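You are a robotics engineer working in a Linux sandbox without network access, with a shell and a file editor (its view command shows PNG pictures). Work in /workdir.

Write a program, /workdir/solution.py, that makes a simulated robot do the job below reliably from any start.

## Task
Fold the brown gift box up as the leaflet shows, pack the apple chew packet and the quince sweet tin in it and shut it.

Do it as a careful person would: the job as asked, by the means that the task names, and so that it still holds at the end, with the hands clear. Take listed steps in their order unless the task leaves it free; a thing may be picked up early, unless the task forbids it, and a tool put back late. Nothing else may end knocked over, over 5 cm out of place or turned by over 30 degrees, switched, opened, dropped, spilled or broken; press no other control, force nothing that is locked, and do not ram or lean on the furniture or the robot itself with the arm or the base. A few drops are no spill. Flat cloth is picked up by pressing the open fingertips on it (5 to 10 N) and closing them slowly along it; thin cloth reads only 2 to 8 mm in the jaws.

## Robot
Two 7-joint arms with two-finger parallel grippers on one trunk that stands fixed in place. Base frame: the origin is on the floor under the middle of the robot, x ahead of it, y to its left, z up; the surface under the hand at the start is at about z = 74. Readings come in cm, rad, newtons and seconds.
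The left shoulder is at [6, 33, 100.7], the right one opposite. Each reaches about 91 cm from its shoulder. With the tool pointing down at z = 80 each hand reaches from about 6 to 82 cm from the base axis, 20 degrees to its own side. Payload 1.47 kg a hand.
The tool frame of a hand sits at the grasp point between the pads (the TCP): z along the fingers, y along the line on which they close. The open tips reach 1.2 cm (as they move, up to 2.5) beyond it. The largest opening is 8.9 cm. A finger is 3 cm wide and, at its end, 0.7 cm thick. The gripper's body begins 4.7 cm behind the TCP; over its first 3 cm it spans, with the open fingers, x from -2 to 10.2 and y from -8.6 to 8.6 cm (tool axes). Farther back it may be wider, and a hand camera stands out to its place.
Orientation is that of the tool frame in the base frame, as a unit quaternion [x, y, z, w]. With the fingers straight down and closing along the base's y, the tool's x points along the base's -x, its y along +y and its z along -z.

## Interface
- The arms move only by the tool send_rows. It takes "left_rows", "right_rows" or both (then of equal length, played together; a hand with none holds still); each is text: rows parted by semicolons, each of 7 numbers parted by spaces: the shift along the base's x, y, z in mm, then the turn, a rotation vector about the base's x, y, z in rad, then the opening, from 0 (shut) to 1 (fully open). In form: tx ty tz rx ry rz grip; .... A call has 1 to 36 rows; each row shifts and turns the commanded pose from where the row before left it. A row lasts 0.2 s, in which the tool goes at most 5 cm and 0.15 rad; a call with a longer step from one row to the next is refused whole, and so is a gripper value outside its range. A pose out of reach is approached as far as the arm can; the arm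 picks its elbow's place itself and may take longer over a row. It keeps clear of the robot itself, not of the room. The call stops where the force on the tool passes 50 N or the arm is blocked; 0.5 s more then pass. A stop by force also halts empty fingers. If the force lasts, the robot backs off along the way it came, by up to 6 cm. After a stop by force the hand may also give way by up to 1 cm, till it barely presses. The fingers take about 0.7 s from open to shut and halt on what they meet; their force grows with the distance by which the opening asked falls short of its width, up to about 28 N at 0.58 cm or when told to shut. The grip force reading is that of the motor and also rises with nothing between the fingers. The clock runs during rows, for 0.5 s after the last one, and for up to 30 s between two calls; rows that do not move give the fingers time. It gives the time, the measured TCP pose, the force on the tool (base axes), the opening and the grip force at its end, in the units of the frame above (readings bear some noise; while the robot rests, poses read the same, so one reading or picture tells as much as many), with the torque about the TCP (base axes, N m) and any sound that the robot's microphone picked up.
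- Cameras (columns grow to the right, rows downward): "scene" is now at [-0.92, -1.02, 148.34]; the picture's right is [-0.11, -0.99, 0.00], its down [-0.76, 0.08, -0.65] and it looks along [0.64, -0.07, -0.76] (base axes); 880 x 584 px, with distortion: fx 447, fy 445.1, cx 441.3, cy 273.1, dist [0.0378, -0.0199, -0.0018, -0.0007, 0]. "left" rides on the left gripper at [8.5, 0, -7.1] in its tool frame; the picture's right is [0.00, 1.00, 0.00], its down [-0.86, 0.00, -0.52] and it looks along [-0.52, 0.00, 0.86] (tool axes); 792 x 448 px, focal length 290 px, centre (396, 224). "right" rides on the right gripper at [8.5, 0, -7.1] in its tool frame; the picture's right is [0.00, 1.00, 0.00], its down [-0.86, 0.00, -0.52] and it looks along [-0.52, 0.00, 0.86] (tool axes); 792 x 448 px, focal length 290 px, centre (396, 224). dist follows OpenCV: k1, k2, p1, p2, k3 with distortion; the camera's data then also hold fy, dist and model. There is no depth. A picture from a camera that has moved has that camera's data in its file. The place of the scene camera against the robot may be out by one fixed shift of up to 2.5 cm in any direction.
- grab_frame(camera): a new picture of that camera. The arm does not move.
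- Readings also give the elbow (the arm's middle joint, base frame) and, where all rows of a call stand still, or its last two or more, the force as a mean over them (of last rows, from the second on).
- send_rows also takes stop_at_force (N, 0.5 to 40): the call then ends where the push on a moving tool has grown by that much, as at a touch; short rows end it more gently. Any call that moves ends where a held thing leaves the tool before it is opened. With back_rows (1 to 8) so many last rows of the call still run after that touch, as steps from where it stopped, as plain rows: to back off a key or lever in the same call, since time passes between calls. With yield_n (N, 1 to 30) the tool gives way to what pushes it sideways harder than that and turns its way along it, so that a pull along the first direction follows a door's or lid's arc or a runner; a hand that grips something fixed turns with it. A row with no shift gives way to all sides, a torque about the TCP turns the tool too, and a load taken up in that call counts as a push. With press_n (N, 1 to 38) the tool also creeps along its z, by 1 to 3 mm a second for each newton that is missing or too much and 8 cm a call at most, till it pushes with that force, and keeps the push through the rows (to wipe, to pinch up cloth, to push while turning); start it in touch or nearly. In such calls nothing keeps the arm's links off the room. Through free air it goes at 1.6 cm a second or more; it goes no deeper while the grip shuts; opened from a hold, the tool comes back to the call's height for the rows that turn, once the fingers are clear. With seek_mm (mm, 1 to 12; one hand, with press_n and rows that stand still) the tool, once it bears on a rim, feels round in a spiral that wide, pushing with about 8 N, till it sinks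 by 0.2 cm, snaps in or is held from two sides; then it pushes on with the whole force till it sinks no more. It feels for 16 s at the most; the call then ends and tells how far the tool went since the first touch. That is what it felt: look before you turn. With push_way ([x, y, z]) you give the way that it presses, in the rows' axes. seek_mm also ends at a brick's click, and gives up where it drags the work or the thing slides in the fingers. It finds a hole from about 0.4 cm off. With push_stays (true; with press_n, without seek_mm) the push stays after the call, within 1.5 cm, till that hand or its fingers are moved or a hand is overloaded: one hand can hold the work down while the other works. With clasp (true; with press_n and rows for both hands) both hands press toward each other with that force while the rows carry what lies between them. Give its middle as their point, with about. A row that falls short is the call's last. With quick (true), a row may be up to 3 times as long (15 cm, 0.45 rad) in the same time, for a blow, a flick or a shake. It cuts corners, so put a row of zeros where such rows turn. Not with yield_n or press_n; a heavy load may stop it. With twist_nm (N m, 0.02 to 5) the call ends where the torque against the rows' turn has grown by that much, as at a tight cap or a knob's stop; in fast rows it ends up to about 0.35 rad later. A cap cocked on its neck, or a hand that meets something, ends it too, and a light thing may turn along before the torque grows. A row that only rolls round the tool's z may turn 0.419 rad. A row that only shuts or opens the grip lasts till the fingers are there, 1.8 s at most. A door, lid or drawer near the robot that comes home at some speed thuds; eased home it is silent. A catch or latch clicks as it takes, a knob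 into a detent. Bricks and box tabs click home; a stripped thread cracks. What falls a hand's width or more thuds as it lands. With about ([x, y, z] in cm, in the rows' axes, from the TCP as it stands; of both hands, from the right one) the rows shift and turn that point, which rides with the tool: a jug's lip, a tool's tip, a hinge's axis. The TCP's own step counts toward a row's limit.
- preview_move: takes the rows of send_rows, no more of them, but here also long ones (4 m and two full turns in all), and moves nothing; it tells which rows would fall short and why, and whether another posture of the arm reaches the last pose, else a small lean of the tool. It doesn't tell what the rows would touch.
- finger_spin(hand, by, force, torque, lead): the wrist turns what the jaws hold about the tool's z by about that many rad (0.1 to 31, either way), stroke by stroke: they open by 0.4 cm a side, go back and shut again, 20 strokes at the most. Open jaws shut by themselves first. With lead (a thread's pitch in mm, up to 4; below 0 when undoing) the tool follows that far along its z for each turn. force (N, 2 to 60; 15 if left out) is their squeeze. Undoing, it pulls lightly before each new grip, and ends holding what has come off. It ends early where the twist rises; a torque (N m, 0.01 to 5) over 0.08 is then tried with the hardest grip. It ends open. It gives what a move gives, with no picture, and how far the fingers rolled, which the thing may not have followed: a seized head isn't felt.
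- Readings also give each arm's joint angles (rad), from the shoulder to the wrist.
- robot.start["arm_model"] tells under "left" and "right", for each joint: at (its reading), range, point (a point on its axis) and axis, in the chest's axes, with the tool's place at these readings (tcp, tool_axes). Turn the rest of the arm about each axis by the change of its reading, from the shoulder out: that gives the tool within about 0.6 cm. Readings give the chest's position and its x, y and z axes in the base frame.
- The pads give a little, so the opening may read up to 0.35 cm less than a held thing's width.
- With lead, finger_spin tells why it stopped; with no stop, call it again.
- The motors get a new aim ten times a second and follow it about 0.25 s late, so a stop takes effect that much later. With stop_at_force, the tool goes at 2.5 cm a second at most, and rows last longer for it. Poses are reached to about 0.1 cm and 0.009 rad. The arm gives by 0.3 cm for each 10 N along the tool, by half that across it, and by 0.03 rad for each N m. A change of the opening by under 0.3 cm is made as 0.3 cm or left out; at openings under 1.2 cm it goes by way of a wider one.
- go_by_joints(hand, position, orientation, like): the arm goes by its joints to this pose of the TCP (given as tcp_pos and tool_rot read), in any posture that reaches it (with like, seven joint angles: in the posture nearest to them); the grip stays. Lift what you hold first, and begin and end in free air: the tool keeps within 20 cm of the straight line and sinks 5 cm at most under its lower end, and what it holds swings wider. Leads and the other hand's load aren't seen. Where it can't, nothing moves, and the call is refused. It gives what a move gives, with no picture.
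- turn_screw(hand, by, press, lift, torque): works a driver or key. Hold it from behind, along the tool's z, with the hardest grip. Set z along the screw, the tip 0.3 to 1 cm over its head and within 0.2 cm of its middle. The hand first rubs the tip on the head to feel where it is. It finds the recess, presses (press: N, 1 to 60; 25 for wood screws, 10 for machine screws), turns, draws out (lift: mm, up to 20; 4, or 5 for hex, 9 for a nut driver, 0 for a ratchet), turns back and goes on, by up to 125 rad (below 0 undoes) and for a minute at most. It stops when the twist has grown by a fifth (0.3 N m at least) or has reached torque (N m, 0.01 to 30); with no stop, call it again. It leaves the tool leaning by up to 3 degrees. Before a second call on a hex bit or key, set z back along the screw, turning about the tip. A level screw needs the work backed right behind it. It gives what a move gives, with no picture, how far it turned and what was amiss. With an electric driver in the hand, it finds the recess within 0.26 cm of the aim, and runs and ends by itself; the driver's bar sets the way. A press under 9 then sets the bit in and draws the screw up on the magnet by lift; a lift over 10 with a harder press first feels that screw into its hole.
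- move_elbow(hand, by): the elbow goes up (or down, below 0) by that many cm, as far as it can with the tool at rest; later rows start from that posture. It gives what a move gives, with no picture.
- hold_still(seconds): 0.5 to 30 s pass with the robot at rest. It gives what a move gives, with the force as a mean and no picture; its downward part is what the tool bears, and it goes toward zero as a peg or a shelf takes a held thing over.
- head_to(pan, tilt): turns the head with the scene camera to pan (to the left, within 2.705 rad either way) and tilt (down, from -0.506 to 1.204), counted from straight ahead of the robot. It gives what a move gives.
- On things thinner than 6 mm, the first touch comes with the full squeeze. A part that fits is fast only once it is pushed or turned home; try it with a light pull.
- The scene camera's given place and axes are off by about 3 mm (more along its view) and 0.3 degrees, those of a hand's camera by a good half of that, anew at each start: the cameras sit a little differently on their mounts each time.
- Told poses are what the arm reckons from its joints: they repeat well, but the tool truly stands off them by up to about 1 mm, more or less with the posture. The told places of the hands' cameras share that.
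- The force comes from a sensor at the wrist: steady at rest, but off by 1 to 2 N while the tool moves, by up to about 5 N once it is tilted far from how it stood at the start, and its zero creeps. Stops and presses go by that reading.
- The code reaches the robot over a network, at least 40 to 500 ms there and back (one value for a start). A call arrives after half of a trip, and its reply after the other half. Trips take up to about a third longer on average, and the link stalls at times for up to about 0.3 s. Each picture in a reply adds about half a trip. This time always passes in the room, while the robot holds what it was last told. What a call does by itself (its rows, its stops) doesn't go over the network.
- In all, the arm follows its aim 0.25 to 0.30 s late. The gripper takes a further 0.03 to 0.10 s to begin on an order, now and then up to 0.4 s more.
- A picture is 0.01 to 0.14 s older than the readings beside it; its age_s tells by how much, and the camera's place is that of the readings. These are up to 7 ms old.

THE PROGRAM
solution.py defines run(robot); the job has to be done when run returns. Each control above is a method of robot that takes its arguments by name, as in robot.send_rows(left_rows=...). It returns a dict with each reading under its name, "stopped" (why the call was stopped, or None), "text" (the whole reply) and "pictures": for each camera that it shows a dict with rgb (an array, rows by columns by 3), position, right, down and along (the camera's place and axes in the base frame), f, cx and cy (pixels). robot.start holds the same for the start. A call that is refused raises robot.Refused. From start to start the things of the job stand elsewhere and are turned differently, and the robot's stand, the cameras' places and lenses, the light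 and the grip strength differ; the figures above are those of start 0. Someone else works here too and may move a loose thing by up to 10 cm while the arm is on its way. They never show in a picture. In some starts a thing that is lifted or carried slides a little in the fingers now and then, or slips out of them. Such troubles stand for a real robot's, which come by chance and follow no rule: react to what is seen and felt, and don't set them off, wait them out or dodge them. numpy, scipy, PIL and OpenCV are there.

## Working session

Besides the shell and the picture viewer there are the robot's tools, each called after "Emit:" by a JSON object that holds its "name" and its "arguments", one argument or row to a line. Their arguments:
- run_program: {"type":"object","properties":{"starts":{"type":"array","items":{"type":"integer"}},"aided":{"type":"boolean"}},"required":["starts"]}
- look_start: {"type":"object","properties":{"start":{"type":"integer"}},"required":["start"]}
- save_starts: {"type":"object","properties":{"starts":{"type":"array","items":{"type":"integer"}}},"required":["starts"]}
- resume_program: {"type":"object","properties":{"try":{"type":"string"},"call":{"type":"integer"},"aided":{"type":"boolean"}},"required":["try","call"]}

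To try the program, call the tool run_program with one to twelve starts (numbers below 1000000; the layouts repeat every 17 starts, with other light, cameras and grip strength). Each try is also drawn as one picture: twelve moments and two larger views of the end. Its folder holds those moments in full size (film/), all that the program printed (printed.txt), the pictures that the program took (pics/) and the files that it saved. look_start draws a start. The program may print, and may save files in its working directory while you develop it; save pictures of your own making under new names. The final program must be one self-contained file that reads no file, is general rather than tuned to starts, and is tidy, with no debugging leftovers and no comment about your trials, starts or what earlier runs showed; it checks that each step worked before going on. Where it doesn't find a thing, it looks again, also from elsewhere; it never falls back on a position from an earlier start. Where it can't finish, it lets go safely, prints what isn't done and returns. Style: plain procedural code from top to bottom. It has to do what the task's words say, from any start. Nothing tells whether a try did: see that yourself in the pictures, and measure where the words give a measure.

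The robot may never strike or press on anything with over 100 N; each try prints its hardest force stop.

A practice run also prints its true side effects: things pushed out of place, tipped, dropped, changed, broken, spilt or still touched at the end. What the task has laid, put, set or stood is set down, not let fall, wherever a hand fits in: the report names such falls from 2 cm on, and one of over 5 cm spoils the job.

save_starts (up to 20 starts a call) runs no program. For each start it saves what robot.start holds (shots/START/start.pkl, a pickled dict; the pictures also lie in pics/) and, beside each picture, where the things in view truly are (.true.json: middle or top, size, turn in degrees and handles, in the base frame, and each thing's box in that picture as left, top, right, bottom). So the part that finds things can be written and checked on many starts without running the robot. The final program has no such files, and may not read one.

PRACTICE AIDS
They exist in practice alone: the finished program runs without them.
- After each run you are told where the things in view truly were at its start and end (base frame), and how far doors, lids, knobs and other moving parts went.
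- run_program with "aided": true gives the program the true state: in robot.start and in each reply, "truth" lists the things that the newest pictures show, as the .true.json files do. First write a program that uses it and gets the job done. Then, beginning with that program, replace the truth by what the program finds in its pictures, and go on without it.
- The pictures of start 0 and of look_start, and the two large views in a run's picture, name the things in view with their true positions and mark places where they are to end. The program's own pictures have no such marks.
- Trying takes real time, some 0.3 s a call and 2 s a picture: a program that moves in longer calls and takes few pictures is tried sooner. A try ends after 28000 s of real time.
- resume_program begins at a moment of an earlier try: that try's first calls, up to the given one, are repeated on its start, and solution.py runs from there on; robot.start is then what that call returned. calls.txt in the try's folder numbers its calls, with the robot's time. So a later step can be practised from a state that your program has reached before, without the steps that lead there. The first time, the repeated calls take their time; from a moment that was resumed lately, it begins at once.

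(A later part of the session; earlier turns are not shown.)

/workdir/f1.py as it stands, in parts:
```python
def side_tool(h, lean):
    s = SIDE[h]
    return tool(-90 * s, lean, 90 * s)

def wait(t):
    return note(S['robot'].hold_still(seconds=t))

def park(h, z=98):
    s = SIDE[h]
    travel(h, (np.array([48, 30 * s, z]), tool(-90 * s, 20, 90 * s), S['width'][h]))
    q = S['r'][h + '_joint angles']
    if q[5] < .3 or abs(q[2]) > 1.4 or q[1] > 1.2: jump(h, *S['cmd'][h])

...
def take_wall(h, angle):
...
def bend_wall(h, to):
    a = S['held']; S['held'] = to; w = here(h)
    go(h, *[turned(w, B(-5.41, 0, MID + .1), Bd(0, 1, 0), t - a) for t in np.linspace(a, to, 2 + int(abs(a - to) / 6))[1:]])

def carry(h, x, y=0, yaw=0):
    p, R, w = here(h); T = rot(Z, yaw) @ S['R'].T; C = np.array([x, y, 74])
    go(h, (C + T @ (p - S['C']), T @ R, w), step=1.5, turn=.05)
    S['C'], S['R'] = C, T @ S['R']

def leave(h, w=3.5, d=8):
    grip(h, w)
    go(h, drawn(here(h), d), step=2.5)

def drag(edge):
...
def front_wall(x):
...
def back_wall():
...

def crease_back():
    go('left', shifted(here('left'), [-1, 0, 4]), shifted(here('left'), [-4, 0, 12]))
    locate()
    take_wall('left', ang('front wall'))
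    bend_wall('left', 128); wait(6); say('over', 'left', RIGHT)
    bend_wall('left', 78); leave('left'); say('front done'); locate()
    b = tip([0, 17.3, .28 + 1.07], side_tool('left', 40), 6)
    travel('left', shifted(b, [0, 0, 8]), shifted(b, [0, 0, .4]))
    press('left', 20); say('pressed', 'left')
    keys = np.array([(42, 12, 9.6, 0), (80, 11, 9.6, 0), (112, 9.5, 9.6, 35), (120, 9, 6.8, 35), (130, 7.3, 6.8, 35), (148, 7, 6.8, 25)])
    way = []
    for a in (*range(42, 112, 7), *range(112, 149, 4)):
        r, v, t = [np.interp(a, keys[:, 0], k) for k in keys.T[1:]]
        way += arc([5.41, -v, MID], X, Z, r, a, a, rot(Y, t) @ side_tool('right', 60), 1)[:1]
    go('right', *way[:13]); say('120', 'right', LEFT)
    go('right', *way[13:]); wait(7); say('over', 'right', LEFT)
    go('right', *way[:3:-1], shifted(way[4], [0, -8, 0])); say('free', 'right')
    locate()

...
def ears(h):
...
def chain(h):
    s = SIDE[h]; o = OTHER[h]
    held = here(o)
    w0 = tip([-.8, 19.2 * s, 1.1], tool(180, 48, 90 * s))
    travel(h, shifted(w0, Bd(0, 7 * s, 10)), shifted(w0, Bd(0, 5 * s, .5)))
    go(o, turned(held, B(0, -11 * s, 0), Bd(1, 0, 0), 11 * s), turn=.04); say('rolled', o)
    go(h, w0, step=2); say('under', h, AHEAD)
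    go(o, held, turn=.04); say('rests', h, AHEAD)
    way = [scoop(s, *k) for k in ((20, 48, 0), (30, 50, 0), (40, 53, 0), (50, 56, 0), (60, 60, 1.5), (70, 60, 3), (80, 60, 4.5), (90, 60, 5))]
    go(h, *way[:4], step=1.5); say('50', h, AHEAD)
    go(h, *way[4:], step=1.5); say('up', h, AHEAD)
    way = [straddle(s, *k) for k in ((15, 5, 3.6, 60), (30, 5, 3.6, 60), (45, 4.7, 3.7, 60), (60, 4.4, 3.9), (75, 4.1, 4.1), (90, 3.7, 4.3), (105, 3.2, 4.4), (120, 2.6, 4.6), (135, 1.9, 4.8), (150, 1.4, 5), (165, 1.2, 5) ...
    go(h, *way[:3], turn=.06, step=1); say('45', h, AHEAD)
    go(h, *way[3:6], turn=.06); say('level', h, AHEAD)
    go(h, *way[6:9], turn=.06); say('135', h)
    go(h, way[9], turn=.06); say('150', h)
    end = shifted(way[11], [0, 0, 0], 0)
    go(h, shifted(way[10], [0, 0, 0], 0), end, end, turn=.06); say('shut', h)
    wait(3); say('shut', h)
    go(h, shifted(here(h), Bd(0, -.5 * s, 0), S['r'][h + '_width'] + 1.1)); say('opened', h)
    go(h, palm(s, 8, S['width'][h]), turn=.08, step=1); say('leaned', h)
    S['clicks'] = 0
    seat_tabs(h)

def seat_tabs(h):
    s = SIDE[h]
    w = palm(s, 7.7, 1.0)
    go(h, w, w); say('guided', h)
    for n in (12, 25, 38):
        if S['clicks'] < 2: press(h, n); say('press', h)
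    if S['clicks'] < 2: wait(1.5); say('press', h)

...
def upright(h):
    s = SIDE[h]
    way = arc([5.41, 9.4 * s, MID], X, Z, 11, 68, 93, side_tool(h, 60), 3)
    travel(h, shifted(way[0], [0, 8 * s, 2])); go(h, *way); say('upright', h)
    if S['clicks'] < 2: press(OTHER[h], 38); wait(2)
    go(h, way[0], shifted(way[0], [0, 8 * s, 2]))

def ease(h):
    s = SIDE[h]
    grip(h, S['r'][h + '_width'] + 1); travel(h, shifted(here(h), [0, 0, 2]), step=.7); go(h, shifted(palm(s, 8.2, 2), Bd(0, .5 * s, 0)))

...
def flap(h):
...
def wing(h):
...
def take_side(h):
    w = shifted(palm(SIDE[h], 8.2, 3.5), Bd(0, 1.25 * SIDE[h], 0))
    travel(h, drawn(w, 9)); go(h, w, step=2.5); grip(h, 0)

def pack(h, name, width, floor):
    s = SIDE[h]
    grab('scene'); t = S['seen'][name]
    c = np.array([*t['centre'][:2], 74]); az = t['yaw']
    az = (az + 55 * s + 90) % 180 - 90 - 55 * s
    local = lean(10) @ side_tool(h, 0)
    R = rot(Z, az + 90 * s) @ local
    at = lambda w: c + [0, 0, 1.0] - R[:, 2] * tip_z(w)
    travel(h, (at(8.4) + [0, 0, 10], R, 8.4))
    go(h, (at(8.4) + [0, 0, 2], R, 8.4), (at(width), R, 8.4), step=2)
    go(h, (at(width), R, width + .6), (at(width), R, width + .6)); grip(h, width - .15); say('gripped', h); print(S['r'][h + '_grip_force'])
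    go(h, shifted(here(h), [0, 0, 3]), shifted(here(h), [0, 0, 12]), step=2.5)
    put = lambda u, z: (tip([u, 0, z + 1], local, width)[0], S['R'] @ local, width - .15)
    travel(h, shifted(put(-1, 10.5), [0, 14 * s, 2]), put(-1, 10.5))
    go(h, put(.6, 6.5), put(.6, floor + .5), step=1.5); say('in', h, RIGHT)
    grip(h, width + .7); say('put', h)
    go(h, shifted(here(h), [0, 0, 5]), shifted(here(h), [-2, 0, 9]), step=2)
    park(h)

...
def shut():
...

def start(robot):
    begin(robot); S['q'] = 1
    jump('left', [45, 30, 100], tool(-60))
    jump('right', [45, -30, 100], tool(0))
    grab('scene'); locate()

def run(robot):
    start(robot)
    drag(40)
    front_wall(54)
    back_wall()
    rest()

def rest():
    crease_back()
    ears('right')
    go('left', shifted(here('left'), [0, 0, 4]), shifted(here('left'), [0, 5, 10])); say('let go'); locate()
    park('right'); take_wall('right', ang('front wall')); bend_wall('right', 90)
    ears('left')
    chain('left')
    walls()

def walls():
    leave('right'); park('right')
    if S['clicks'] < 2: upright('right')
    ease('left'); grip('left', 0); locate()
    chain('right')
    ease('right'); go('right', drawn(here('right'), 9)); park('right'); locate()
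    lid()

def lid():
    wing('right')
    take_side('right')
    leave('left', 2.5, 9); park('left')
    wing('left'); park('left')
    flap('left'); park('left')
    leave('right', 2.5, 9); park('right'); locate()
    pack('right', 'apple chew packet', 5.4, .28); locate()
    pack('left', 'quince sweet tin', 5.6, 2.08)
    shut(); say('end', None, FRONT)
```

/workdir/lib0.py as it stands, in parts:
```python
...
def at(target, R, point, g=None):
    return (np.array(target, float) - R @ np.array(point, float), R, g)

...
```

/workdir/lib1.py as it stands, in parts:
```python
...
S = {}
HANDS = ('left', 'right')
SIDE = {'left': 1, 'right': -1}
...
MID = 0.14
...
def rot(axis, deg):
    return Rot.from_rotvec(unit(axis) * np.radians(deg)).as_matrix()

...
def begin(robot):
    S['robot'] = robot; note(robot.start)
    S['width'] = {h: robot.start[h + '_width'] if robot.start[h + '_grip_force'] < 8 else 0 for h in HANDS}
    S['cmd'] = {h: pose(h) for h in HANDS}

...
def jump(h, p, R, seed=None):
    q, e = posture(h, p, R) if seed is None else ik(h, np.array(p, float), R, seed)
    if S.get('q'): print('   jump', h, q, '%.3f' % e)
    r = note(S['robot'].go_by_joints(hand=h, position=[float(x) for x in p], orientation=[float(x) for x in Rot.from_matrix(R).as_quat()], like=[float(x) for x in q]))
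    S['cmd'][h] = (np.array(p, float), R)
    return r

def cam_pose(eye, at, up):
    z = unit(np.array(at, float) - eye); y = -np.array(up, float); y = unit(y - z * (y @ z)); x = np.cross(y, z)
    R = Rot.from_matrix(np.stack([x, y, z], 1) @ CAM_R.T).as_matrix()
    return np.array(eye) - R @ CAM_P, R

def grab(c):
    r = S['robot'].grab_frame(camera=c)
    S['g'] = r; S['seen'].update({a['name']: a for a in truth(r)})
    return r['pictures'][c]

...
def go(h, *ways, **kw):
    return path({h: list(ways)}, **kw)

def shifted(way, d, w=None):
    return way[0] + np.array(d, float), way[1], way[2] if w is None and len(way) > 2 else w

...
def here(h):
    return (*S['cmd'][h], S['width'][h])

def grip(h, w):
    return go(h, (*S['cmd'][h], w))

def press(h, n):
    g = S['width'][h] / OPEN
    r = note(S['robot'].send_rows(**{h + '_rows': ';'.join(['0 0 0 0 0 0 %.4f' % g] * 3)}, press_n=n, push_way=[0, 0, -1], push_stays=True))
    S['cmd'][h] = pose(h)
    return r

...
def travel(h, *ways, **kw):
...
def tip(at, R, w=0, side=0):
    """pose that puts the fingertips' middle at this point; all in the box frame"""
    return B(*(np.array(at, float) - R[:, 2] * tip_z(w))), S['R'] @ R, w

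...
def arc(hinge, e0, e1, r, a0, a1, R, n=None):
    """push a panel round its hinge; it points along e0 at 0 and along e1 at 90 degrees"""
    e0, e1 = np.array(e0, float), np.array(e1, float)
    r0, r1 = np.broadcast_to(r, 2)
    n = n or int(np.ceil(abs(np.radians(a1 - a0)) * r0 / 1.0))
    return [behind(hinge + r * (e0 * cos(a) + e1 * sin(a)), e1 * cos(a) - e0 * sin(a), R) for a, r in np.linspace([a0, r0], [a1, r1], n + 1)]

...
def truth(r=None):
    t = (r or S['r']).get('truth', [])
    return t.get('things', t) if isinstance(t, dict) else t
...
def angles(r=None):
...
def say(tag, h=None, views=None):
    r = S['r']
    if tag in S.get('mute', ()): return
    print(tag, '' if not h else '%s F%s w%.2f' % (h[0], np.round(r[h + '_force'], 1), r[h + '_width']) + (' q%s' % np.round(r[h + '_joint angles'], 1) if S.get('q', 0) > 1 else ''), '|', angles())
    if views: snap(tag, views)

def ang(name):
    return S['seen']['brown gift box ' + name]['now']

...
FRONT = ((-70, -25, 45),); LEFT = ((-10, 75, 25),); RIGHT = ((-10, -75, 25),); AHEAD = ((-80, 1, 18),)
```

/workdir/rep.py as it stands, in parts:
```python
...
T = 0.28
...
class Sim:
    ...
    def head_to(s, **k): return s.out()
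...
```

```bash
cd /workdir && cp f1.py f1_old.py && python3 - <<'E'
s=open('/workdir/f1.py').read()
# hold on a flat side
s=s.replace("""    b = tip([0, 17.3, .28 + 1.07], side_tool('left', 40), 6)
    travel('left', shifted(b, [0, 0, 8]), shifted(b, [0, 0, .4]))
    press('left', 20); say('pressed', 'left')
""","    hold_flat('left')\n")
s=s.replace("def crease_back():","""def hold_flat(h):
    b = tip([0, 17.3 * SIDE[h], .28 + 1.07], side_tool(h, 40), 6)
    travel(h, shifted(b, [0, 0, 8]), shifted(b, [0, 0, .4]))
    press(h, 20); say('pressed', h)

def lift_off(h):
    travel(h, shifted(here(h), [0, 0, 4]), shifted(here(h), [0, 5 * SIDE[h], 10]))

def crease_back():""")
s=s.replace("way = arc([5.41, 9.4 * s, MID], X, Z, 11, 68, 93, side_tool(h, 60), 3)\n    travel(h, shifted(way[0], [0, 8 * s, 2]))","way = arc([5.41, 5 * s, MID], X, Z, 19, 72, 99, side_tool(h, 60), 3)\n    travel(h, shifted(way[0], [0, 14 * s, 2]), shifted(way[0], [0, 6 * s, 1]))")
s=s.replace("go(h, way[0], shifted(way[0], [0, 8 * s, 2]))","go(h, way[0], shifted(way[0], [0, 14 * s, 2]))")
s=s.replace("""    go(h, shifted(way[10], [0, 0, 0], 0), end, end, turn=.06); say('shut', h)
    wait(3); say('shut', h)
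""","""    go(h, shifted(way[10], [0, 0, 0], 0), end, end, turn=.06); say('shut', h)
    for i in range(4):
        wait(2); say('shut', h)
        if S['r'][h + '_width'] < 1.3: break
        grip(h, S['r'][h + '_width'] + .5); grip(h, 0)
""")
s=s.replace("""    S['clicks'] = 0
    seat_tabs(h)""","    seat_tabs(h)").replace("    held = here(o)\n","    held = here(o); S['clicks'] = 0\n")
s=s.replace("""        if S['clicks'] < 2: press(h, n); say('press', h)
    if S['clicks'] < 2: wait(1.5); say('press', h)""","""        if S['clicks'] < 2 or n < 38: press(h, n); say('press', h)
    wait(2); say('press', h)""")
a=s.index("def start(robot):")
s=s[:a]+'''def start(robot):
    begin(robot)
    robot.head_to(pan=0, tilt=.93)
    for h in HANDS:
        s = SIDE[h]
        jump(h, *cam_pose(np.array([55, 17 * s, 110.]), [57, 10 * s, 74], X))
    locate()
    park('left')

def run(robot):
    start(robot)
    drag(45 if S['C'][0] > 58.2 and S['C'][1] < 8.5 else 40)
    front_wall(54)
    back_wall()
    rest()

def rest():
    crease_back()
    ears('right')
    lift_off('left'); park('right'); locate()
    hold_flat('right'); locate()
    ears('left')
    lift_off('right'); park('left'); locate()
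    take_wall('left', ang('front wall')); bend_wall('left', 90); carry('left', 54); locate()
    chain('right')
    walls()

def walls():
    if S['clicks'] < 2: grip('right', 0)
    leave('left'); park('left')
    if S['clicks'] < 2: upright('left')
    ease('right'); grip('right', 0); locate()
    chain('left')
    ease('left'); grip('left', 0); leave('right', 2.5, 9); park('right'); locate()
    lid()

def lid():
    wing('right'); locate()
    take_side('right')
    leave('left', 2.5, 9); park('left'); locate()
    wing('left'); park('left'); locate()
    flap('left'); park('left')
    leave('right', 2.5, 9); park('right'); locate()
    pack('right', 'apple chew packet', 5.4, .28); locate()
    pack('left', 'quince sweet tin', 5.6, 2.08)
    shut(); park('right'); park('left'); locate(); say('end', None, FRONT)
'''
s=s.replace("""    grab('scene'); t = S['seen'][name]
""","""    travel(h, (*cam_pose(np.array([60, 33 * s, 104.]), [63, 33 * s, 74], X), 8.4)); locate(); t = S['seen'][name]
""")
s=s.replace("""    travel(h, (at(8.4) + [0, 0, 10], R, 8.4))
""","""    travel(h, (at(8.4) + [0, 0, 10], R, 8.4)); locate()
""")
s=s.replace("""put(-1, 10.5))
""","""put(-1, 10.5)); locate()
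""")
s=s.replace("""    go(h, shifted(here(h), [0, 0, 5]), shifted(here(h), [-2, 0, 9]), step=2)
""","""    go(h, shifted(here(h), [0, 0, 5]), shifted(here(h), [-2, 0, 9]), step=2); locate()
""")
open('/workdir/f1.py','w').write(s)
E
cat > x1.py <<'E'
import pickle, inspect, builtins
LOG = open('log.txt', 'w')
def print(*a): builtins.print(*a, file=LOG, flush=True)
S['hide'] = 'outer'
_locate = locate
def locate():
    k = S['n'] = S.get('n', 0) + 1
    pics = {}; T = {}
    for c in ('left', 'right', 'scene'):
        p = dict(grab(c)); p['rgb'] = cv2.imencode('.png', p['rgb'])[1]; pics[c] = p; T.update({a['name']: a for a in truth(S['g'])})
    where = inspect.stack()[1]
    pickle.dump(dict(pics=pics, truth=T, seen=dict(S['seen']), C=S.get('C'), R=S.get('R'), where='%s:%d' % (where.function, where.lineno), r={k: v for k, v in S['r'].items() if k != 'pictures'}), open('d%02d.pkl' % k, 'wb'))
    a = S['seen']['brown gift box']; C = np.array([*a['centre'][:2], 74.])
    print('   locate', k, where.function, 'C' in S and C - S['C'], '| ' + angles({'truth': list(T.values())}))
    S['C'] = C; S['R'] = rot(Z, a['yaw'] + 90)
E
cat lib1.py f1.py x1.py > solution.py; python3 -c "import solution"; rm -f log.txt; sed -n 1,40p rep.py | head -5; grep -n "def head_to\|def grab_frame" rep.py
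```

```text
"""Own rough replica (from measurements) of the blank and the two grippers, with the robot's calls."""
import sys, pickle, json, runpy, numpy as np, mujoco, cv2, time
from scipy.spatial import ConvexHull
from lib0 import fk, ik, HANDS, Rot, rot, X, Y, Z, CAM_P, CAM_R
T = 0.28
178:    def head_to(s, **k): return s.out()
180:    def grab_frame(s, camera):
```

Emit:
{"name": "run_program", "arguments": {
  "starts": [2,7,14,9],
  "aided": true
}}

```text
start 2: the program ran to its end; ended at 533 s after 312 calls; force stops 0; side effects: none; picture: runs/027_start2/film.png
truly, at the start (base frame, cm): brown gift box middle [58.3, 7.6, 74.1], turned -71.0 degrees; apple chew packet middle [73.6, -29.5, 74.9], turned 94.0 degrees; brown gift box inside top [58.7, 7.8, 74.3], turned -71.0 degrees; quince sweet tin middle [74.1, 39.3, 74.9], turned -118.0 degrees
truly, at the end (base frame, cm): brown gift box left wall top middle [54.2, 9.1, 80.2], turned to 93.0 degrees (shut 90.0, open 0.0); brown gift box right wall top middle [54.4, -7.9, 80.3], turned to 81.9 degrees (shut 90.0, open 0.0); brown gift box left outer wall middle [54.2, 9.5, 77.2], turned to 89.6 degrees (shut 90.0, open 0.0); brown gift box left inner wall middle [54.2, 8.8, 77.2], turned to 86.3 degrees (shut 90.0, open 0.0); brown gift box right outer wall middle [54.4, -8.2, 77.2], turned to 89.6 degrees (shut 90.0, open 0.0); brown gift box right inner wall middle [54.4, -7.5, 77.3], turned to 97.3 degrees (shut 90.0, open 0.0); brown gift box lid middle [54.3, 0.6, 80.0], turned to 91.3 degrees (shut 90.0, open 0.0); brown gift box front wall middle [48.9, 0.6, 77.2], turned to 89.2 degrees (shut 90.0, open 0.0); brown gift box back wall middle [59.6, 0.7, 77.2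], turned to 91.2 degrees (shut 90.0, open 0.0)
truly, parts that move: brown gift box left outer wall turns from 90 (shut) to 0 (open) degrees: -0 at the start, -0 to 90.5 on the way, 89.6 at the end; brown gift box left front ear turns from 90 (shut) to 0 (open) degrees: -0 at the start, -0 to 140 on the way, 89.5 at the end; brown gift box left wall top turns from 90 (shut) to 0 (open) degrees: 0 at the start, -0.2 to 99.5 on the way, 93 at the end; brown gift box front wall turns from 90 (shut) to 0 (open) degrees: 0 at the start, 0 to 127.5 on the way, 89.2 at the end; brown gift box left inner wall turns from 90 (shut) to 0 (open) degrees: 0 at the start, 0 to 109.4 on the way, 86.3 at the end; brown gift box left back ear turns from 90 (shut) to 0 (open) degrees: 0 at the start, -16.2 to 141.9 on the way, 89.5 at the end; brown gift box back wall turns from 90 (shut) to 0 (open) degrees: -0 at the start, -0.4 to 143.5 on the way, 91.2 at the end; brown gift box right front ear turns from 90 (shut) to 0 (open) degrees: -0 at the start, -0 to 140 on the way, 89.5 at the end

start 7: the program ran to its end; ended at 616 s after 309 calls; force stops 0; side effects: none; picture: runs/027_start7/film.png
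truly, at the start (base frame, cm): brown gift box middle [51.2, -10.1, 74.1], turned -85.0 degrees; apple chew packet middle [63.4, -35.8, 74.9], turned -85.0 degrees; brown gift box inside top [51.6, -10.1, 74.3], turned -85.0 degrees; quince sweet tin middle [70.0, 35.8, 74.9], turned -107.0 degrees; brown gift box right front ear middle [43.9, -21.7, 74.1], turned to -0.0 degrees (shut 90.0, open 0.0); brown gift box right outer wall middle [52.2, -22.0, 74.1], turned to -0.0 degrees (shut 90.0, open 0.0); brown gift box right wall top middle [52.5, -25.4, 74.1], turned to 0.0 degrees (shut 90.0, open 0.0); brown gift box front wall middle [42.8, -10.9, 74.1], turned to 0.0 degrees (shut 90.0, open 0.0); brown gift box right inner wall middle [52.8, -28.7, 74.1], turned to 0.0 degrees (shut 90.0, open 0.0); brown gift box right back ear middle [60.4, -20.2, 74.1], turned to 0.0 degrees (shut 90.0, open 0.0); brown gift box left front ear middle [41.9, -0.1, 74.1], turned to -0.0 degrees (shut 90.0, open 0.0); brown gift box back wall middle [59.6, -9.4, 74.1], turned to -0.0 degrees (shut 90.0, open 0.0); brown gift box left outer wall middle [50.1, 1.7, 74.1], turned to -0.0 degrees (shut 90.0, open 0.0); brown gift box right lid wing middle [68.8, -18.6, 74.1], turned to 0.0 degrees (shut 90.0, open 0.0)
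truly, at the end (base frame, cm): brown gift box left wall top middle [53.7, 8.3, 80.2], turned to 93.0 degrees (shut 90.0, open 0.0); brown gift box right wall top middle [54.1, -8.8, 80.3], turned to 90.2 degrees (shut 90.0, open 0.0); brown gift box left outer wall middle [53.7, 8.6, 77.2], turned to 89.6 degrees (shut 90.0, open 0.0); brown gift box right outer wall middle [54.1, -9.1, 77.2], turned to 89.5 degrees (shut 90.0, open 0.0); brown gift box left inner wall middle [53.7, 7.9, 77.2], turned to 86.3 degrees (shut 90.0, open 0.0); brown gift box right inner wall middle [54.0, -8.4, 77.3], turned to 89.1 degrees (shut 90.0, open 0.0); brown gift box lid middle [53.9, -0.2, 80.0], turned to 91.3 degrees (shut 90.0, open 0.0); brown gift box front wall middle [48.4, -0.3, 77.2], turned to 89.2 degrees (shut 90.0, open 0.0); brown gift box tuck flap middle [48.7, -0.3, 77.1], turned to 88.3 degrees (shut 90.0, open 0.0); brown gift box back wall middle [59.2, -0.1, 77.2], turned to 91.2 degrees (shut 90.0, open 0.0)
truly, parts that move: brown gift box right front ear turns from 90 (shut) to 0 (open) degrees: -0 at the start, -0 to 139.2 on the way, 89.5 at the end; brown gift box right outer wall turns from 90 (shut) to 0 (open) degrees: -0 at the start, -0.1 to 90.4 on the way, 89.5 at the end; brown gift box right wall top turns from 90 (shut) to 0 (open) degrees: 0 at the start, -0.2 to 94 on the way, 90.2 at the end; brown gift box front wall turns from 90 (shut) to 0 (open) degrees: 0 at the start, 0 to 127.8 on the way, 89.2 at the end; brown gift box right inner wall turns from 90 (shut) to 0 (open) degrees: 0 at the start, 0 to 116.4 on the way, 89.1 at the end; brown gift box right back ear turns from 90 (shut) to 0 (open) degrees: 0 at the start, -18.3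 to 142.8 on the way, 89.5 at the end; brown gift box left front ear turns from 90 (shut) to 0 (open) degrees: -0 at the start, -0 to 140.6 on the way, 89.5 at the end; brown gift box back wall turns from 90 (shut) to 0 (open) degrees: -0 at the start, -0.3 to 144.4 on the way, 91.2 at the end

start 14: the program ran to its end; ended at 626 s after 313 calls; force stops 0; side effects: none; picture: runs/027_start14/film.png
truly, at the start (base frame, cm): brown gift box middle [53.5, 9.8, 74.1], turned -94.0 degrees; apple chew packet middle [63.6, -25.5, 74.9], turned -86.0 degrees; brown gift box inside top [53.9, 9.8, 74.3], turned -94.0 degrees; quince sweet tin middle [69.2, 39.6, 74.9], turned -92.0 degrees; brown gift box right inner wall middle [52.1, -8.8, 74.1], turned to 0.0 degrees (shut 90.0, open 0.0); brown gift box right wall top middle [52.4, -5.5, 74.1], turned to 0.0 degrees (shut 90.0, open 0.0); brown gift box right front ear middle [44.4, -0.4, 74.1], turned to -0.0 degrees (shut 90.0, open 0.0); brown gift box right outer wall middle [52.6, -2.1, 74.1], turned to -0.0 degrees (shut 90.0, open 0.0); brown gift box right back ear middle [61.0, -1.7, 74.1], turned to 0.0 degrees (shut 90.0, open 0.0); brown gift box front wall middle [45.1, 10.4, 74.1], turned to 0.0 degrees (shut 90.0, open 0.0); brown gift box back wall middle [61.9, 9.2, 74.1], turned to -0.0 degrees (shut 90.0, open 0.0); brown gift box right lid wing middle [69.5, -1.4, 74.1], turned to 0.0 degrees (shut 90.0, open 0.0); brown gift box left front ear middle [46.0, 21.2, 74.1], turned to -0.0 degrees (shut 90.0, open 0.0); brown gift box lid middle [70.2, 8.6, 74.1], turned to -0.0 degrees (shut 90.0, open 0.0); brown gift box left outer wall middle [54.4, 21.7, 74.1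], turned to -0.0 degrees (shut 90.0, open 0.0); brown gift box left back ear middle [62.6, 20.0, 74.1], turned to 0.0 degrees (shut 90.0, open 0.0)
truly, at the end (base frame, cm): quince sweet tin middle [69.1, 39.7, 74.9], turned -91.0 degrees; brown gift box left wall top middle [54.0, 8.4, 80.2], turned to 93.4 degrees (shut 90.0, open 0.0); brown gift box right wall top middle [54.2, -8.7, 80.2], turned to 90.5 degrees (shut 90.0, open 0.0); brown gift box left outer wall middle [54.0, 8.7, 77.2], turned to 89.6 degrees (shut 90.0, open 0.0); brown gift box right outer wall middle [54.2, -9.0, 77.2], turned to 89.5 degrees (shut 90.0, open 0.0); brown gift box left inner wall middle [54.0, 8.0, 77.2], turned to 85.9 degrees (shut 90.0, open 0.0); brown gift box right inner wall middle [54.2, -8.3, 77.2], turned to 88.9 degrees (shut 90.0, open 0.0); brown gift box lid middle [54.1, -0.1, 80.0], turned to 91.3 degrees (shut 90.0, open 0.0); brown gift box front wall middle [48.7, -0.2, 77.2], turned to 89.2 degrees (shut 90.0, open 0.0); brown gift box tuck flap middle [49.0, -0.2, 77.1], turned to 88.3 degrees (shut 90.0, open 0.0); brown gift box back wall middle [59.4, -0.1, 77.2], turned to 91.2 degrees (shut 90.0, open 0.0)
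truly, parts that move: brown gift box right inner wall turns from 90 (shut) to 0 (open) degrees: 0 at the start, 0 to 116.2 on the way, 88.9 at the end; brown gift box right wall top turns from 90 (shut) to 0 (open) degrees: 0 at the start, -0.2 to 94 on the way, 90.5 at the end; brown gift box right front ear turns from 90 (shut) to 0 (open) degrees: -0 at the start, -0 to 140.2 on the way, 89.5 at the end; brown gift box right outer wall turns from 90 (shut) to 0 (open) degrees: -0 at the start, -0 to 90.4 on the way, 89.5 at the end; brown gift box right back ear turns from 90 (shut) to 0 (open) degrees: 0 at the start, -18.6 to 141.2 on the way, 89.5 at the end; brown gift box front wall turns from 90 (shut) to 0 (open) degrees: 0 at the start, 0 to 127.5 on the way, 89.2 at the end; brown gift box back wall turns from 90 (shut) to 0 (open) degrees: -0 at the start, -0.3 to 144.5 on the way, 91.2 at the end; brown gift box right lid wing turns from 90 (shut) to 0 (open) degrees: 0 at the start, 0 to 170.9 on the way, 100.1 at the end

start 9: the program ran to its end; ended at 575 s after 311 calls; force stops 0; side effects: none; picture: runs/027_start9/film.png
truly, at the start (base frame, cm): brown gift box middle [52.9, -1.0, 74.1], turned -102.0 degrees; apple chew packet middle [63.1, -40.5, 74.9], turned 57.0 degrees; brown gift box inside top [53.3, -1.1, 74.3], turned -102.0 degrees; quince sweet tin middle [66.2, 30.7, 74.9], turned 154.0 degrees; brown gift box right wall top middle [49.7, -16.0, 74.1], turned to 0.0 degrees (shut 90.0, open 0.0); brown gift box right inner wall middle [49.0, -19.2, 74.1], turned to 0.0 degrees (shut 90.0, open 0.0); brown gift box right front ear middle [42.5, -9.9, 74.1], turned to -0.0 degrees (shut 90.0, open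 0.0); brown gift box right outer wall middle [50.4, -12.7, 74.1], turned to -0.0 degrees (shut 90.0, open 0.0); brown gift box right back ear middle [58.8, -13.4, 74.1], turned to 0.0 degrees (shut 90.0, open 0.0); brown gift box left front ear middle [47.0, 11.3, 74.1], turned to -0.0 degrees (shut 90.0, open 0.0); brown gift box front wall middle [44.6, 0.7, 74.1], turned to 0.0 degrees (shut 90.0, open 0.0); brown gift box left inner wall middle [56.7, 17.2, 74.1], turned to 0.0 degrees (shut 90.0, open 0.0); brown gift box left wall top middle [56.0, 13.9, 74.1], turned to 0.0 degrees (shut 90.0, open 0.0); brown gift box left outer wall middle [55.3, 10.6, 74.1], turned to -0.0 degrees (shut 90.0, open 0.0); brown gift box back wall middle [61.2, -2.8, 74.1], turned to -0.0 degrees (shut 90.0, open 0.0); brown gift box right lid wing middle [67.2, -14.2, 74.1], turned to 0.0 degrees (shut 90.0, open 0.0)
truly, at the end (base frame, cm): brown gift box left wall top middle [54.6, 9.4, 80.2], turned to 93.1 degrees (shut 90.0, open 0.0); brown gift box left outer wall middle [54.5, 9.8, 77.2], turned to 89.6 degrees (shut 90.0, open 0.0); brown gift box right wall top middle [55.0, -7.6, 80.3], turned to 81.2 degrees (shut 90.0, open 0.0); brown gift box left inner wall middle [54.6, 9.1, 77.2], turned to 86.2 degrees (shut 90.0, open 0.0); brown gift box right outer wall middle [55.0, -7.9, 77.2], turned to 89.6 degrees (shut 90.0, open 0.0); brown gift box right inner wall middle [55.0, -7.2, 77.4], turned to 98.0 degrees (shut 90.0, open 0.0); brown gift box lid middle [54.8, 0.9, 80.0], turned to 91.3 degrees (shut 90.0, open 0.0); brown gift box front wall middle [49.4, 0.8, 77.2], turned to 89.2 degrees (shut 90.0, open 0.0); brown gift box tuck flap middle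 [49.7, 0.8, 77.1], turned to 88.3 degrees (shut 90.0, open 0.0); brown gift box back wall middle [60.1, 1.1, 77.2], turned to 91.2 degrees (shut 90.0, open 0.0)
truly, parts that move: brown gift box right wall top turns from 90 (shut) to 0 (open) degrees: 0 at the start, -0.2 to 84.1 on the way, 81.2 at the end; brown gift box right inner wall turns from 90 (shut) to 0 (open) degrees: 0 at the start, 0 to 113.3 on the way, 98 at the end; brown gift box right front ear turns from 90 (shut) to 0 (open) degrees: -0 at the start, -0 to 139.1 on the way, 89.5 at the end; brown gift box right outer wall turns from 90 (shut) to 0 (open) degrees: -0 at the start, -0 to 90.4 on the way, 89.6 at the end; brown gift box right back ear turns from 90 (shut) to 0 (open) degrees: 0 at the start, -20.7 to 142.5 on the way, 89.5 at the end; brown gift box left front ear turns from 90 (shut) to 0 (open) degrees: -0 at the start, -0 to 140.6 on the way, 89.5 at the end; brown gift box front wall turns from 90 (shut) to 0 (open) degrees: 0 at the start, 0 to 127.6 on the way, 89.2 at the end; brown gift box left inner wall turns from 90 (shut) to 0 (open) degrees: 0 at the start, 0 to 109.5 on the way, 86.2 at the end
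```

```bash
cd /workdir
ls runs/027_start14 | tr '\n' ' '; echo; cut -c1-130 runs/027_start14/log.txt | grep -v "^ear\|^free\|^under\|^rests\|^rolled\|^50\|^45\|^wing [0-9]\|^clamp\|^forked\|^tilted\|^level\|^135\|^150\|^up \|^dragged" | sed 's/R\?L\?[fb]e=[0-9-]* \?//g' | cut -c1-118
```

```text
calls.txt d01.pkl d02.pkl d03.pkl d04.pkl d05.pkl d06.pkl d07.pkl d08.pkl d09.pkl d10.pkl d11.pkl d12.pkl d13.pkl d14.pkl d15.pkl d16.pkl d17.pkl d18.pkl d19.pkl d20.pkl d21.pkl d22.pkl d23.pkl d24.pkl d25.pkl d26.pkl d27.pkl d28.pkl d29.pkl d30.pkl film film.png log.txt pics printed.txt solution.py 
   locate 1 start False | 53.5,9.8,-4
pressed r F[-1.5 -1.4  8.7] w7.59 | 53.6,9.9,-4
   locate 2 drag [-4.9 -7.4  0. ] | 48.6,2.4,0
   locate 3 drag [-0.9 -1.9  0. ] | 47.7,0.5,1
   locate 4 drag [0. 0. 0.] | 47.7,0.5,1
pinched l F[-2.   0.9  3. ] w0.31 | 48.0,0.5,0 FW=44
   seat stopped in row 10  du 0.33 r 3.31
front l F[-0.3  0.   0.1] w0.29 | 54.1,-0.2,0 FW=44
   locate 5 back_wall [ 0.2 -0.2  0. ] | 54.2,-0.2,0 FW=36
   off left [ 0.   -0.15  0.01] 0.4
pressed l F[-1.3  2.7 12. ] w5.07 | 54.2,-0.1,0 Rwing=22 FW=28 BW=13 lid=6
   locate 6 back_wall [0.  0.1 0. ] | 54.2,-0.1,0 Rwing=23 FW=28 BW=13 lid=6
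back r F[ 1.9 -1.1 -0.1] w0.00 | 54.2,-0.1,0 Rwing=21 BW=92 FW=28 lid=8
   locate 7 crease_back [0. 0. 0.] | 54.2,-0.1,0 Rwing=10 FW=28 BW=46
round l F[-0.1  0.2  0. ] w3.41 | 54.2,-0.1,0 Rwing=10 FW=28 BW=46
pinched l F[-0.9  0.6  0. ] w0.29 | 54.3,0.0,0 Rwing=10 FW=44 BW=46
   seat stopped in row 8 ( du 0.20 r 3.82
over l F[-0.3 -0.2  2.7] w0.31 | 54.3,0.0,0 Rwing=10 FW=128 BW=45
front done  | 54.4,0.0,-1 Rwing=10 FW=74 BW=45
   locate 8 crease_back [0.  0.1 0. ] | 54.4,0.0,-1 Rwing=10 FW=74 BW=45
pressed l F[-4.1  2.4 18.4] w6.16 | 54.4,0.0,-1 Rwing=10 BW=45
120 r F[ 1.1 -1.7  0.8] w0.00 | 54.3,0.0,-1 Rwing=11 lid=3 BW=119
over r F[ 2.6 -2.6  5.2] w0.00 | 54.3,0.0,-1 Rwing=11 BW=144 lid=6
   locate 9 crease_back [-0.1  0.   0. ] | 54.3,0.0,-1 Rwing=11 BW=84 FW=74
   off right [ 0.08  0.13 -0.06] 0.2
   locate 10 rest [0. 0. 0.] | 54.3,0.0,-1 BW=79 FW=71 Rwing=11
pressed r F[-3.8 -1.9 18.9] w6.24 | 54.3,0.0,-1 Rwing=11 
   locate 11 rest [0. 0. 0.] | 54.3,0.0,-1 Rwing=11 
   locate 12 rest [0.1 0.  0. ] | 54.4,0.0,-1 Rwing=11 BW=80 FW=71
round l F[-0.2  0.   0.3] w3.41 | 54.4,0.0,-1 FW=71 BW=80 Rwing=11
pinched l F[-0.5  0.4  0.2] w0.29 | 54.5,-0.1,-1 t2 FW=69 BW=80 Rwing=11
   seat stopped in row 11  du 0.09 r 2.94
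   locate 13 rest [ 0.  -0.1  0. ] | 54.0,-0.1,0 FW=89 BW=79 Rwing=11
shut r F[-0.1 -3.   4.4] w1.12 | 54.2,0.1,0 Rin=111 Rtop=69 FW=90 BW=80 Rwing=11
shut r F[ 0.2 -2.3  3.8] w1.09 | 54.2,0.1,0 Rin=111 Rtop=69 FW=90 Rwing=11 BW=81
opened r F[ 0.8 -2.3 -0.4] w2.24 | 54.1,0.0,0 Rin=106 Rtop=63 FW=89 BW=81 Rwing=11
leaned r F[-0.5 -0.6 -1.3] w2.21 | 54.1,-0.1,0 Rtop=59 Rin=104 FW=89 Rwing=11 BW=81 
guided r F[ 0.  -0.1  0.5] w0.96 | 54.1,-0.1,0 Rtop=63 Rin=116 FW=89 Rwing=11 BW=81 
press r F[-2.7 -2.2 11.3] w0.96 | 54.1,-0.1,0 Rin=113 Rtop=66 FW=89 Rwing=11 BW=81 
press r F[-5.7 -4.9 24.3] w0.99 | 54.1,0.0,0 Rin=108 Rtop=72 FW=89 Rwing=11 BW=82 
   HEARD click, click
press r F[-9.3 -7.7 37.2] w1.04 | 54.1,0.0,0 Rin=100 Rtop=80 FW=89 Rwing=11 BW=82 
press r F[-9.  -7.5 37.4] w1.04 | 54.1,0.0,1 Rin=92 Rtop=88 FW=89 Rwing=11 BW=84 
   off right [-0.04 -0.21 -1.96] 0.8
   locate 14 walls [0.  0.1 0. ] | 54.0,0.0,0 Rtop=93 Rin=88 Rwing=11 BW=88 FW=89 
shut l F[-0.6 -1.   8.9] w2.60 | 54.0,0.0,0 Lin=66 Rtop=93 Ltop=94 Rin=88 Rwing=11 FW=89 BW=88
shut l F[-0.1 -0.2  9.8] w2.52 | 54.0,0.0,0 Lin=72 Rtop=93 Ltop=90 Rin=88 Rwing=11 FW=89 BW=88
left hand out of reach, approached as far as the arm can row 1 (row 1: the arm can't take that pose from this posture;
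   HEARD click, click
shut l F[0.2 4.7 2.4] w0.96 | 54.0,-0.5,0 Lin=100 Rtop=93 Ltop=80 Rin=88 Rwing=11 BW=88
opened l F[0.2 2.5 2. ] w2.08 | 53.9,-0.2,0 Lin=99 Rtop=93 Ltop=81 Rin=88 Rwing=11 FW=89 BW=89
leaned l F[-0.3  0.1  0.1] w2.03 | 53.9,0.0,0 Rtop=93 Lin=98 Ltop=81 Rin=88 Rwing=11 BW=89
guided l F[-0.5 -1.1  3.1] w1.04 | 54.0,0.0,0 Rtop=93 Lin=98 Ltop=81 Rin=88 Rwing=11 BW=89
press l F[-1.5  0.5 11.5] w1.09 | 54.0,0.0,0 Rtop=93 Lin=98 Ltop=81 Rin=88 Rwing=11 BW=89
press l F[-4.2  3.2 25.2] w1.12 | 54.0,0.0,0 Rtop=93 Lin=90 Ltop=90 Rin=88 Rwing=11 BW=89
press l F[-3.6  2.6 24.8] w1.12 | 54.0,0.0,0 Rtop=93 Lin=90 Ltop=91 Rin=88 Rwing=11 BW=89
   off left [-0.05  0.36 -1.22] 0.9
   locate 15 walls [-0.1 -0.2  0. ] | 53.9,-0.2,0 Ltop=92 Lin=88 BW=89 FW=89 Rin=88 Rtop=91
wing r F[-0.8 -0.6 -1.6] w0.00 | 54.0,-0.2,0 Ltop=92 Rwing=170 Lin=88 lid=-6 Rtop=91 Rin=88 BW=88
wing done r F[ 0.9 -0.2 -0.4] w0.00 | 53.9,-0.2,0 Ltop=92 Lin=88 BW=89 FW=90 Rin=88 Rwing=100 Rtop=91
   locate 16 lid [0. 0. 0.] | 53.9,-0.2,0 Ltop=92 Lin=88 BW=89 FW=90 Rin=88 Rwing=100 Rtop=91
   off right [ 0.06  0.   -0.17] 0.2
   locate 17 lid [-0.1  0.1  0. ] | 53.8,-0.1,0 Rtop=92 Rin=89 Rwing=100 BW=89 FW=90 Lin=88 Ltop=91 
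   off left [ 0.07  0.04 -0.15] 0.2
wing l F[-1.6  0.8 -0.8] w0.00 | 53.9,-0.1,0 Rtop=92 Lwing=169 Rin=89 Rwing=100 lid=-5 Ltop=91 Lin=88 BW=89
wing done l F[-0.5  0.2  0. ] w0.00 | 53.8,-0.1,0 Rtop=92 Rin=89 Rwing=100 BW=89 FW=90 Lin=88 Lwing=100 Ltop=91
   locate 18 lid [0. 0. 0.] | 53.8,-0.1,0 Rtop=92 Rin=89 Rwing=100 BW=89 FW=90 Lin=88 Lwing=100 Ltop=91
   off left [-0.03  0.2  -0.01] 0.4
round l F[-0.3  0.2  0. ] w8.48 | 53.8,-0.1,0 Rtop=92 Rin=89 Rwing=100 BW=89 Lwing=100 FW=90 Lin=88 Ltop=91
flap l F[0.  0.3 1.5] w0.29 | 53.8,-0.1,0 Rtop=92 Rin=89 Rwing=100 BW=90 Lwing=100 FW=90 Ltop=91 Lin=88
flap l F[-2.8  0.9  4.4] w0.29 | 54.0,-0.2,0 Rtop=92 Rin=89 flap=41 Rwing=100 Lwing=100 lid=-11 BW=86 FW=90 Ltop=91 Li
flap l F[-0.9  0.3  5. ] w0.31 | 53.9,-0.2,0 Rtop=92 Rin=89 flap=87 Lwing=100 lid=-30 Rwing=100 BW=86 FW=90 Ltop=91 Li
left hand out of reach, approached as far as the arm can row 5 (row 5: joint 5 at its end (1 is at the shoulder); shor
flap l F[-3.   3.7 17.6] w0.91 | 53.9,-0.2,-1 Rtop=92 Rin=89 flap=116 Lwing=100 lid=-44 Rwing=100 BW=84 FW=90 Ltop=91 
left hand out of reach, approached as far as the arm can row 1 (row 1: joint 5 at its end (1 is at the shoulder); shor
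flap done l F[ 0.1 -2.1  3.6] w3.56 | 53.8,0.0,0 Rtop=92 Rin=89 Lwing=88 flap=110 Rwing=100 lid=-20 BW=89 Ltop=91 FW=9
   off left [-0.36 -0.04 -1.16] 0.9
   locate 19 lid [ 0.  -0.1  0. ] | 53.8,-0.2,0 Lwing=80 Rwing=100 Ltop=91 Rtop=90 Lin=88 Rin=89 flap=68 lid=-19 FW=90
   off right [ 0.09  0.07 -0.12] 0.3
   locate 20 pack [0. 0. 0.] | 53.8,-0.2,0 Rwing=100 Lwing=80 Rtop=90 Ltop=91 Rin=89 Lin=88 flap=68 lid=-19 FW=90 BW=9
   locate 21 pack [0. 0. 0.] | 53.8,-0.2,0 Rwing=100 Rtop=90 Rin=89 lid=-19 flap=68 Lwing=80 BW=90 Ltop=91 Lin=88 FW=9
gripped r F[ 0.6 -0.3 -0.6] w5.49 | 53.8,-0.2,0 Rtop=90 Rin=89 Rwing=100 BW=90 lid=-19 Lwing=80 Ltop=91 FW=90 flap=68 
5.6
   locate 22 pack [0.1 0.2 0. ] | 53.9,0.0,1 lid=-20 flap=68 Rwing=100 Lwing=80 Rtop=90 FW=90 Ltop=91 BW=90 Rin=89 Lin
in r F[ 0.6 -0.4 -1.6] w5.49 | 53.9,0.0,1 BW=90 FW=90 Lin=88 Rin=89 Ltop=91 Rtop=90 lid=-20 Rwing=100 Lwing=80
put r F[ 0.7 -0.8 -0.6] w6.11 | 53.9,0.0,1 BW=90 FW=90 Lin=88 Rin=89 Ltop=91 Rtop=90 lid=-20 Rwing=100 Lwing=80
   locate 23 pack [0. 0. 0.] | 53.9,0.0,1 lid=-20 flap=67 Rwing=100 FW=90 Lwing=80 Ltop=91 Rtop=90 BW=90 Lin=88 Rin=89
   off right [-0.13  0.09  0.1 ] 0.2
   locate 24 lid [0. 0. 0.] | 53.9,0.0,1 Lwing=80 Ltop=91 Rwing=100 Rtop=90 Lin=88 Rin=89 flap=67 lid=-20 FW=
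   locate 25 pack [0. 0. 0.] | 53.9,0.0,1 Lwing=80 Ltop=91 Rwing=100 Rtop=90 Lin=88 Rin=89 flap=67 lid=-20 FW=90 BW=90
   locate 26 pack [0. 0. 0.] | 53.9,0.0,1 Rwing=100 Rtop=90 Rin=89 Lwing=80 flap=67 Ltop=91 lid=-20 Lin=88 FW=90 BW=90
gripped l F[-0.2 -0.1 -0.2] w5.67 | 53.9,0.0,1 Rwing=100 Rtop=90 Rin=89 flap=67 Lwing=80 Ltop=91 Lin=88 lid=-20 FW=90 
18.7
   locate 27 pack [0.1 0.  0. ] | 54.0,0.0,0 lid=-21 flap=67 Rwing=100 Lwing=86 FW=90 Rtop=90 Ltop=91 BW=90 Rin=89 Lin
in l F[-0.3 -0.1  0.1] w5.43 | 54.0,0.0,0 BW=90 FW=90 Rtop=90 Rin=89 Ltop=91 Lin=88 lid=-21 Rwing=100
put l F[-0.2 -0.1  0.1] w6.37 | 54.0,0.0,0 BW=90 FW=90 Rtop=90 Rin=89 Ltop=91 Lin=88 lid=-21 Rwing=100
   locate 28 pack [0.1 0.  0. ] | 54.1,0.0,0 lid=-22 flap=61 Rwing=100 Lwing=86 Rtop=90 FW=90 Ltop=91 BW=90 Rin=89 Lin
   locate 29 shut [0. 0. 0.] | 54.1,0.0,0 Lwing=86 Rwing=100 Rtop=90 Ltop=91 Rin=89 Lin=88 flap=61 lid=-22 FW=90 BW=90
pressed l F[-5.7  4.2 22.4] w1.79 | 54.1,-0.4,0 Ltop=94 Lin=87 Lwing=86 BW=90 FW=90 lid=-22 flap=61 Rin=89 Rtop=90 Rwi
lid r F[ 1.8 -0.7  0.6] w8.45 | 54.1,-0.4,0 flap=68 Ltop=94 Lin=86 Lwing=86 lid=18 Rwing=100 Rtop=90 BW=91 FW=90 Rin=8
tucked r F[1.9 1.3 0.9] w4.29 | 54.1,-0.4,0 Ltop=94 Lwing=89 flap=113 Lin=86 lid=63 Rwing=100 FW=90 Rtop=90 Rin=89 BW=
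down r F[ 3.1 -0.3  2. ] w6.11 | 54.1,-0.4,0 Ltop=94 Lwing=89 Lin=86 flap=95 FW=89 lid=85 Rwing=100 Rtop=90 Rin=89 BW=
home r F[ 2.  -0.4  1.7] w6.08 | 54.1,-0.4,0 Ltop=94 Lwing=89 Lin=86 flap=93 FW=89 lid=86 Rwing=100 Rtop=90 Rin=89 BW=
home r F[-0.1 -1.6  3.3] w6.08 | 54.1,-0.4,0 Ltop=94 Lwing=89 Lin=86 FW=89 flap=88 lid=91 Rwing=100 Rtop=90 Rin=89 BW=
home r F[ 1.4 -1.8  8.9] w6.19 | 54.1,-0.4,0 Ltop=94 Lwing=89 Lin=86 FW=89 flap=88 lid=91 Rwing=100 Rtop=90 Rin=89 BW=
off r F[ 0.8 -0.8 -0.9] w6.03 | 54.1,-0.4,0 Ltop=94 Lwing=89 Lin=86 lid=91 FW=89 flap=88 BW=91 Rtop=90 Rwing=100 Rin=8
   off right [ 0.01 -0.05 -0.81] 0.3
   off left [ 0.05 -0.05 -1.92] 1.1
   locate 30 lid [0.   0.25 0.  ] | 54.1,-0.1,1 Ltop=93 Rtop=90 Lwing=89 Lin=86 Rin=89 Rwing=100 lid=91 FW=89 flap=88 
end  | 54.1,-0.1,1 Ltop=93 Rtop=90 Lwing=89 Lin=86 Rin=89 Rwing=100 lid=91 FW=89 flap=88 BW=91
```

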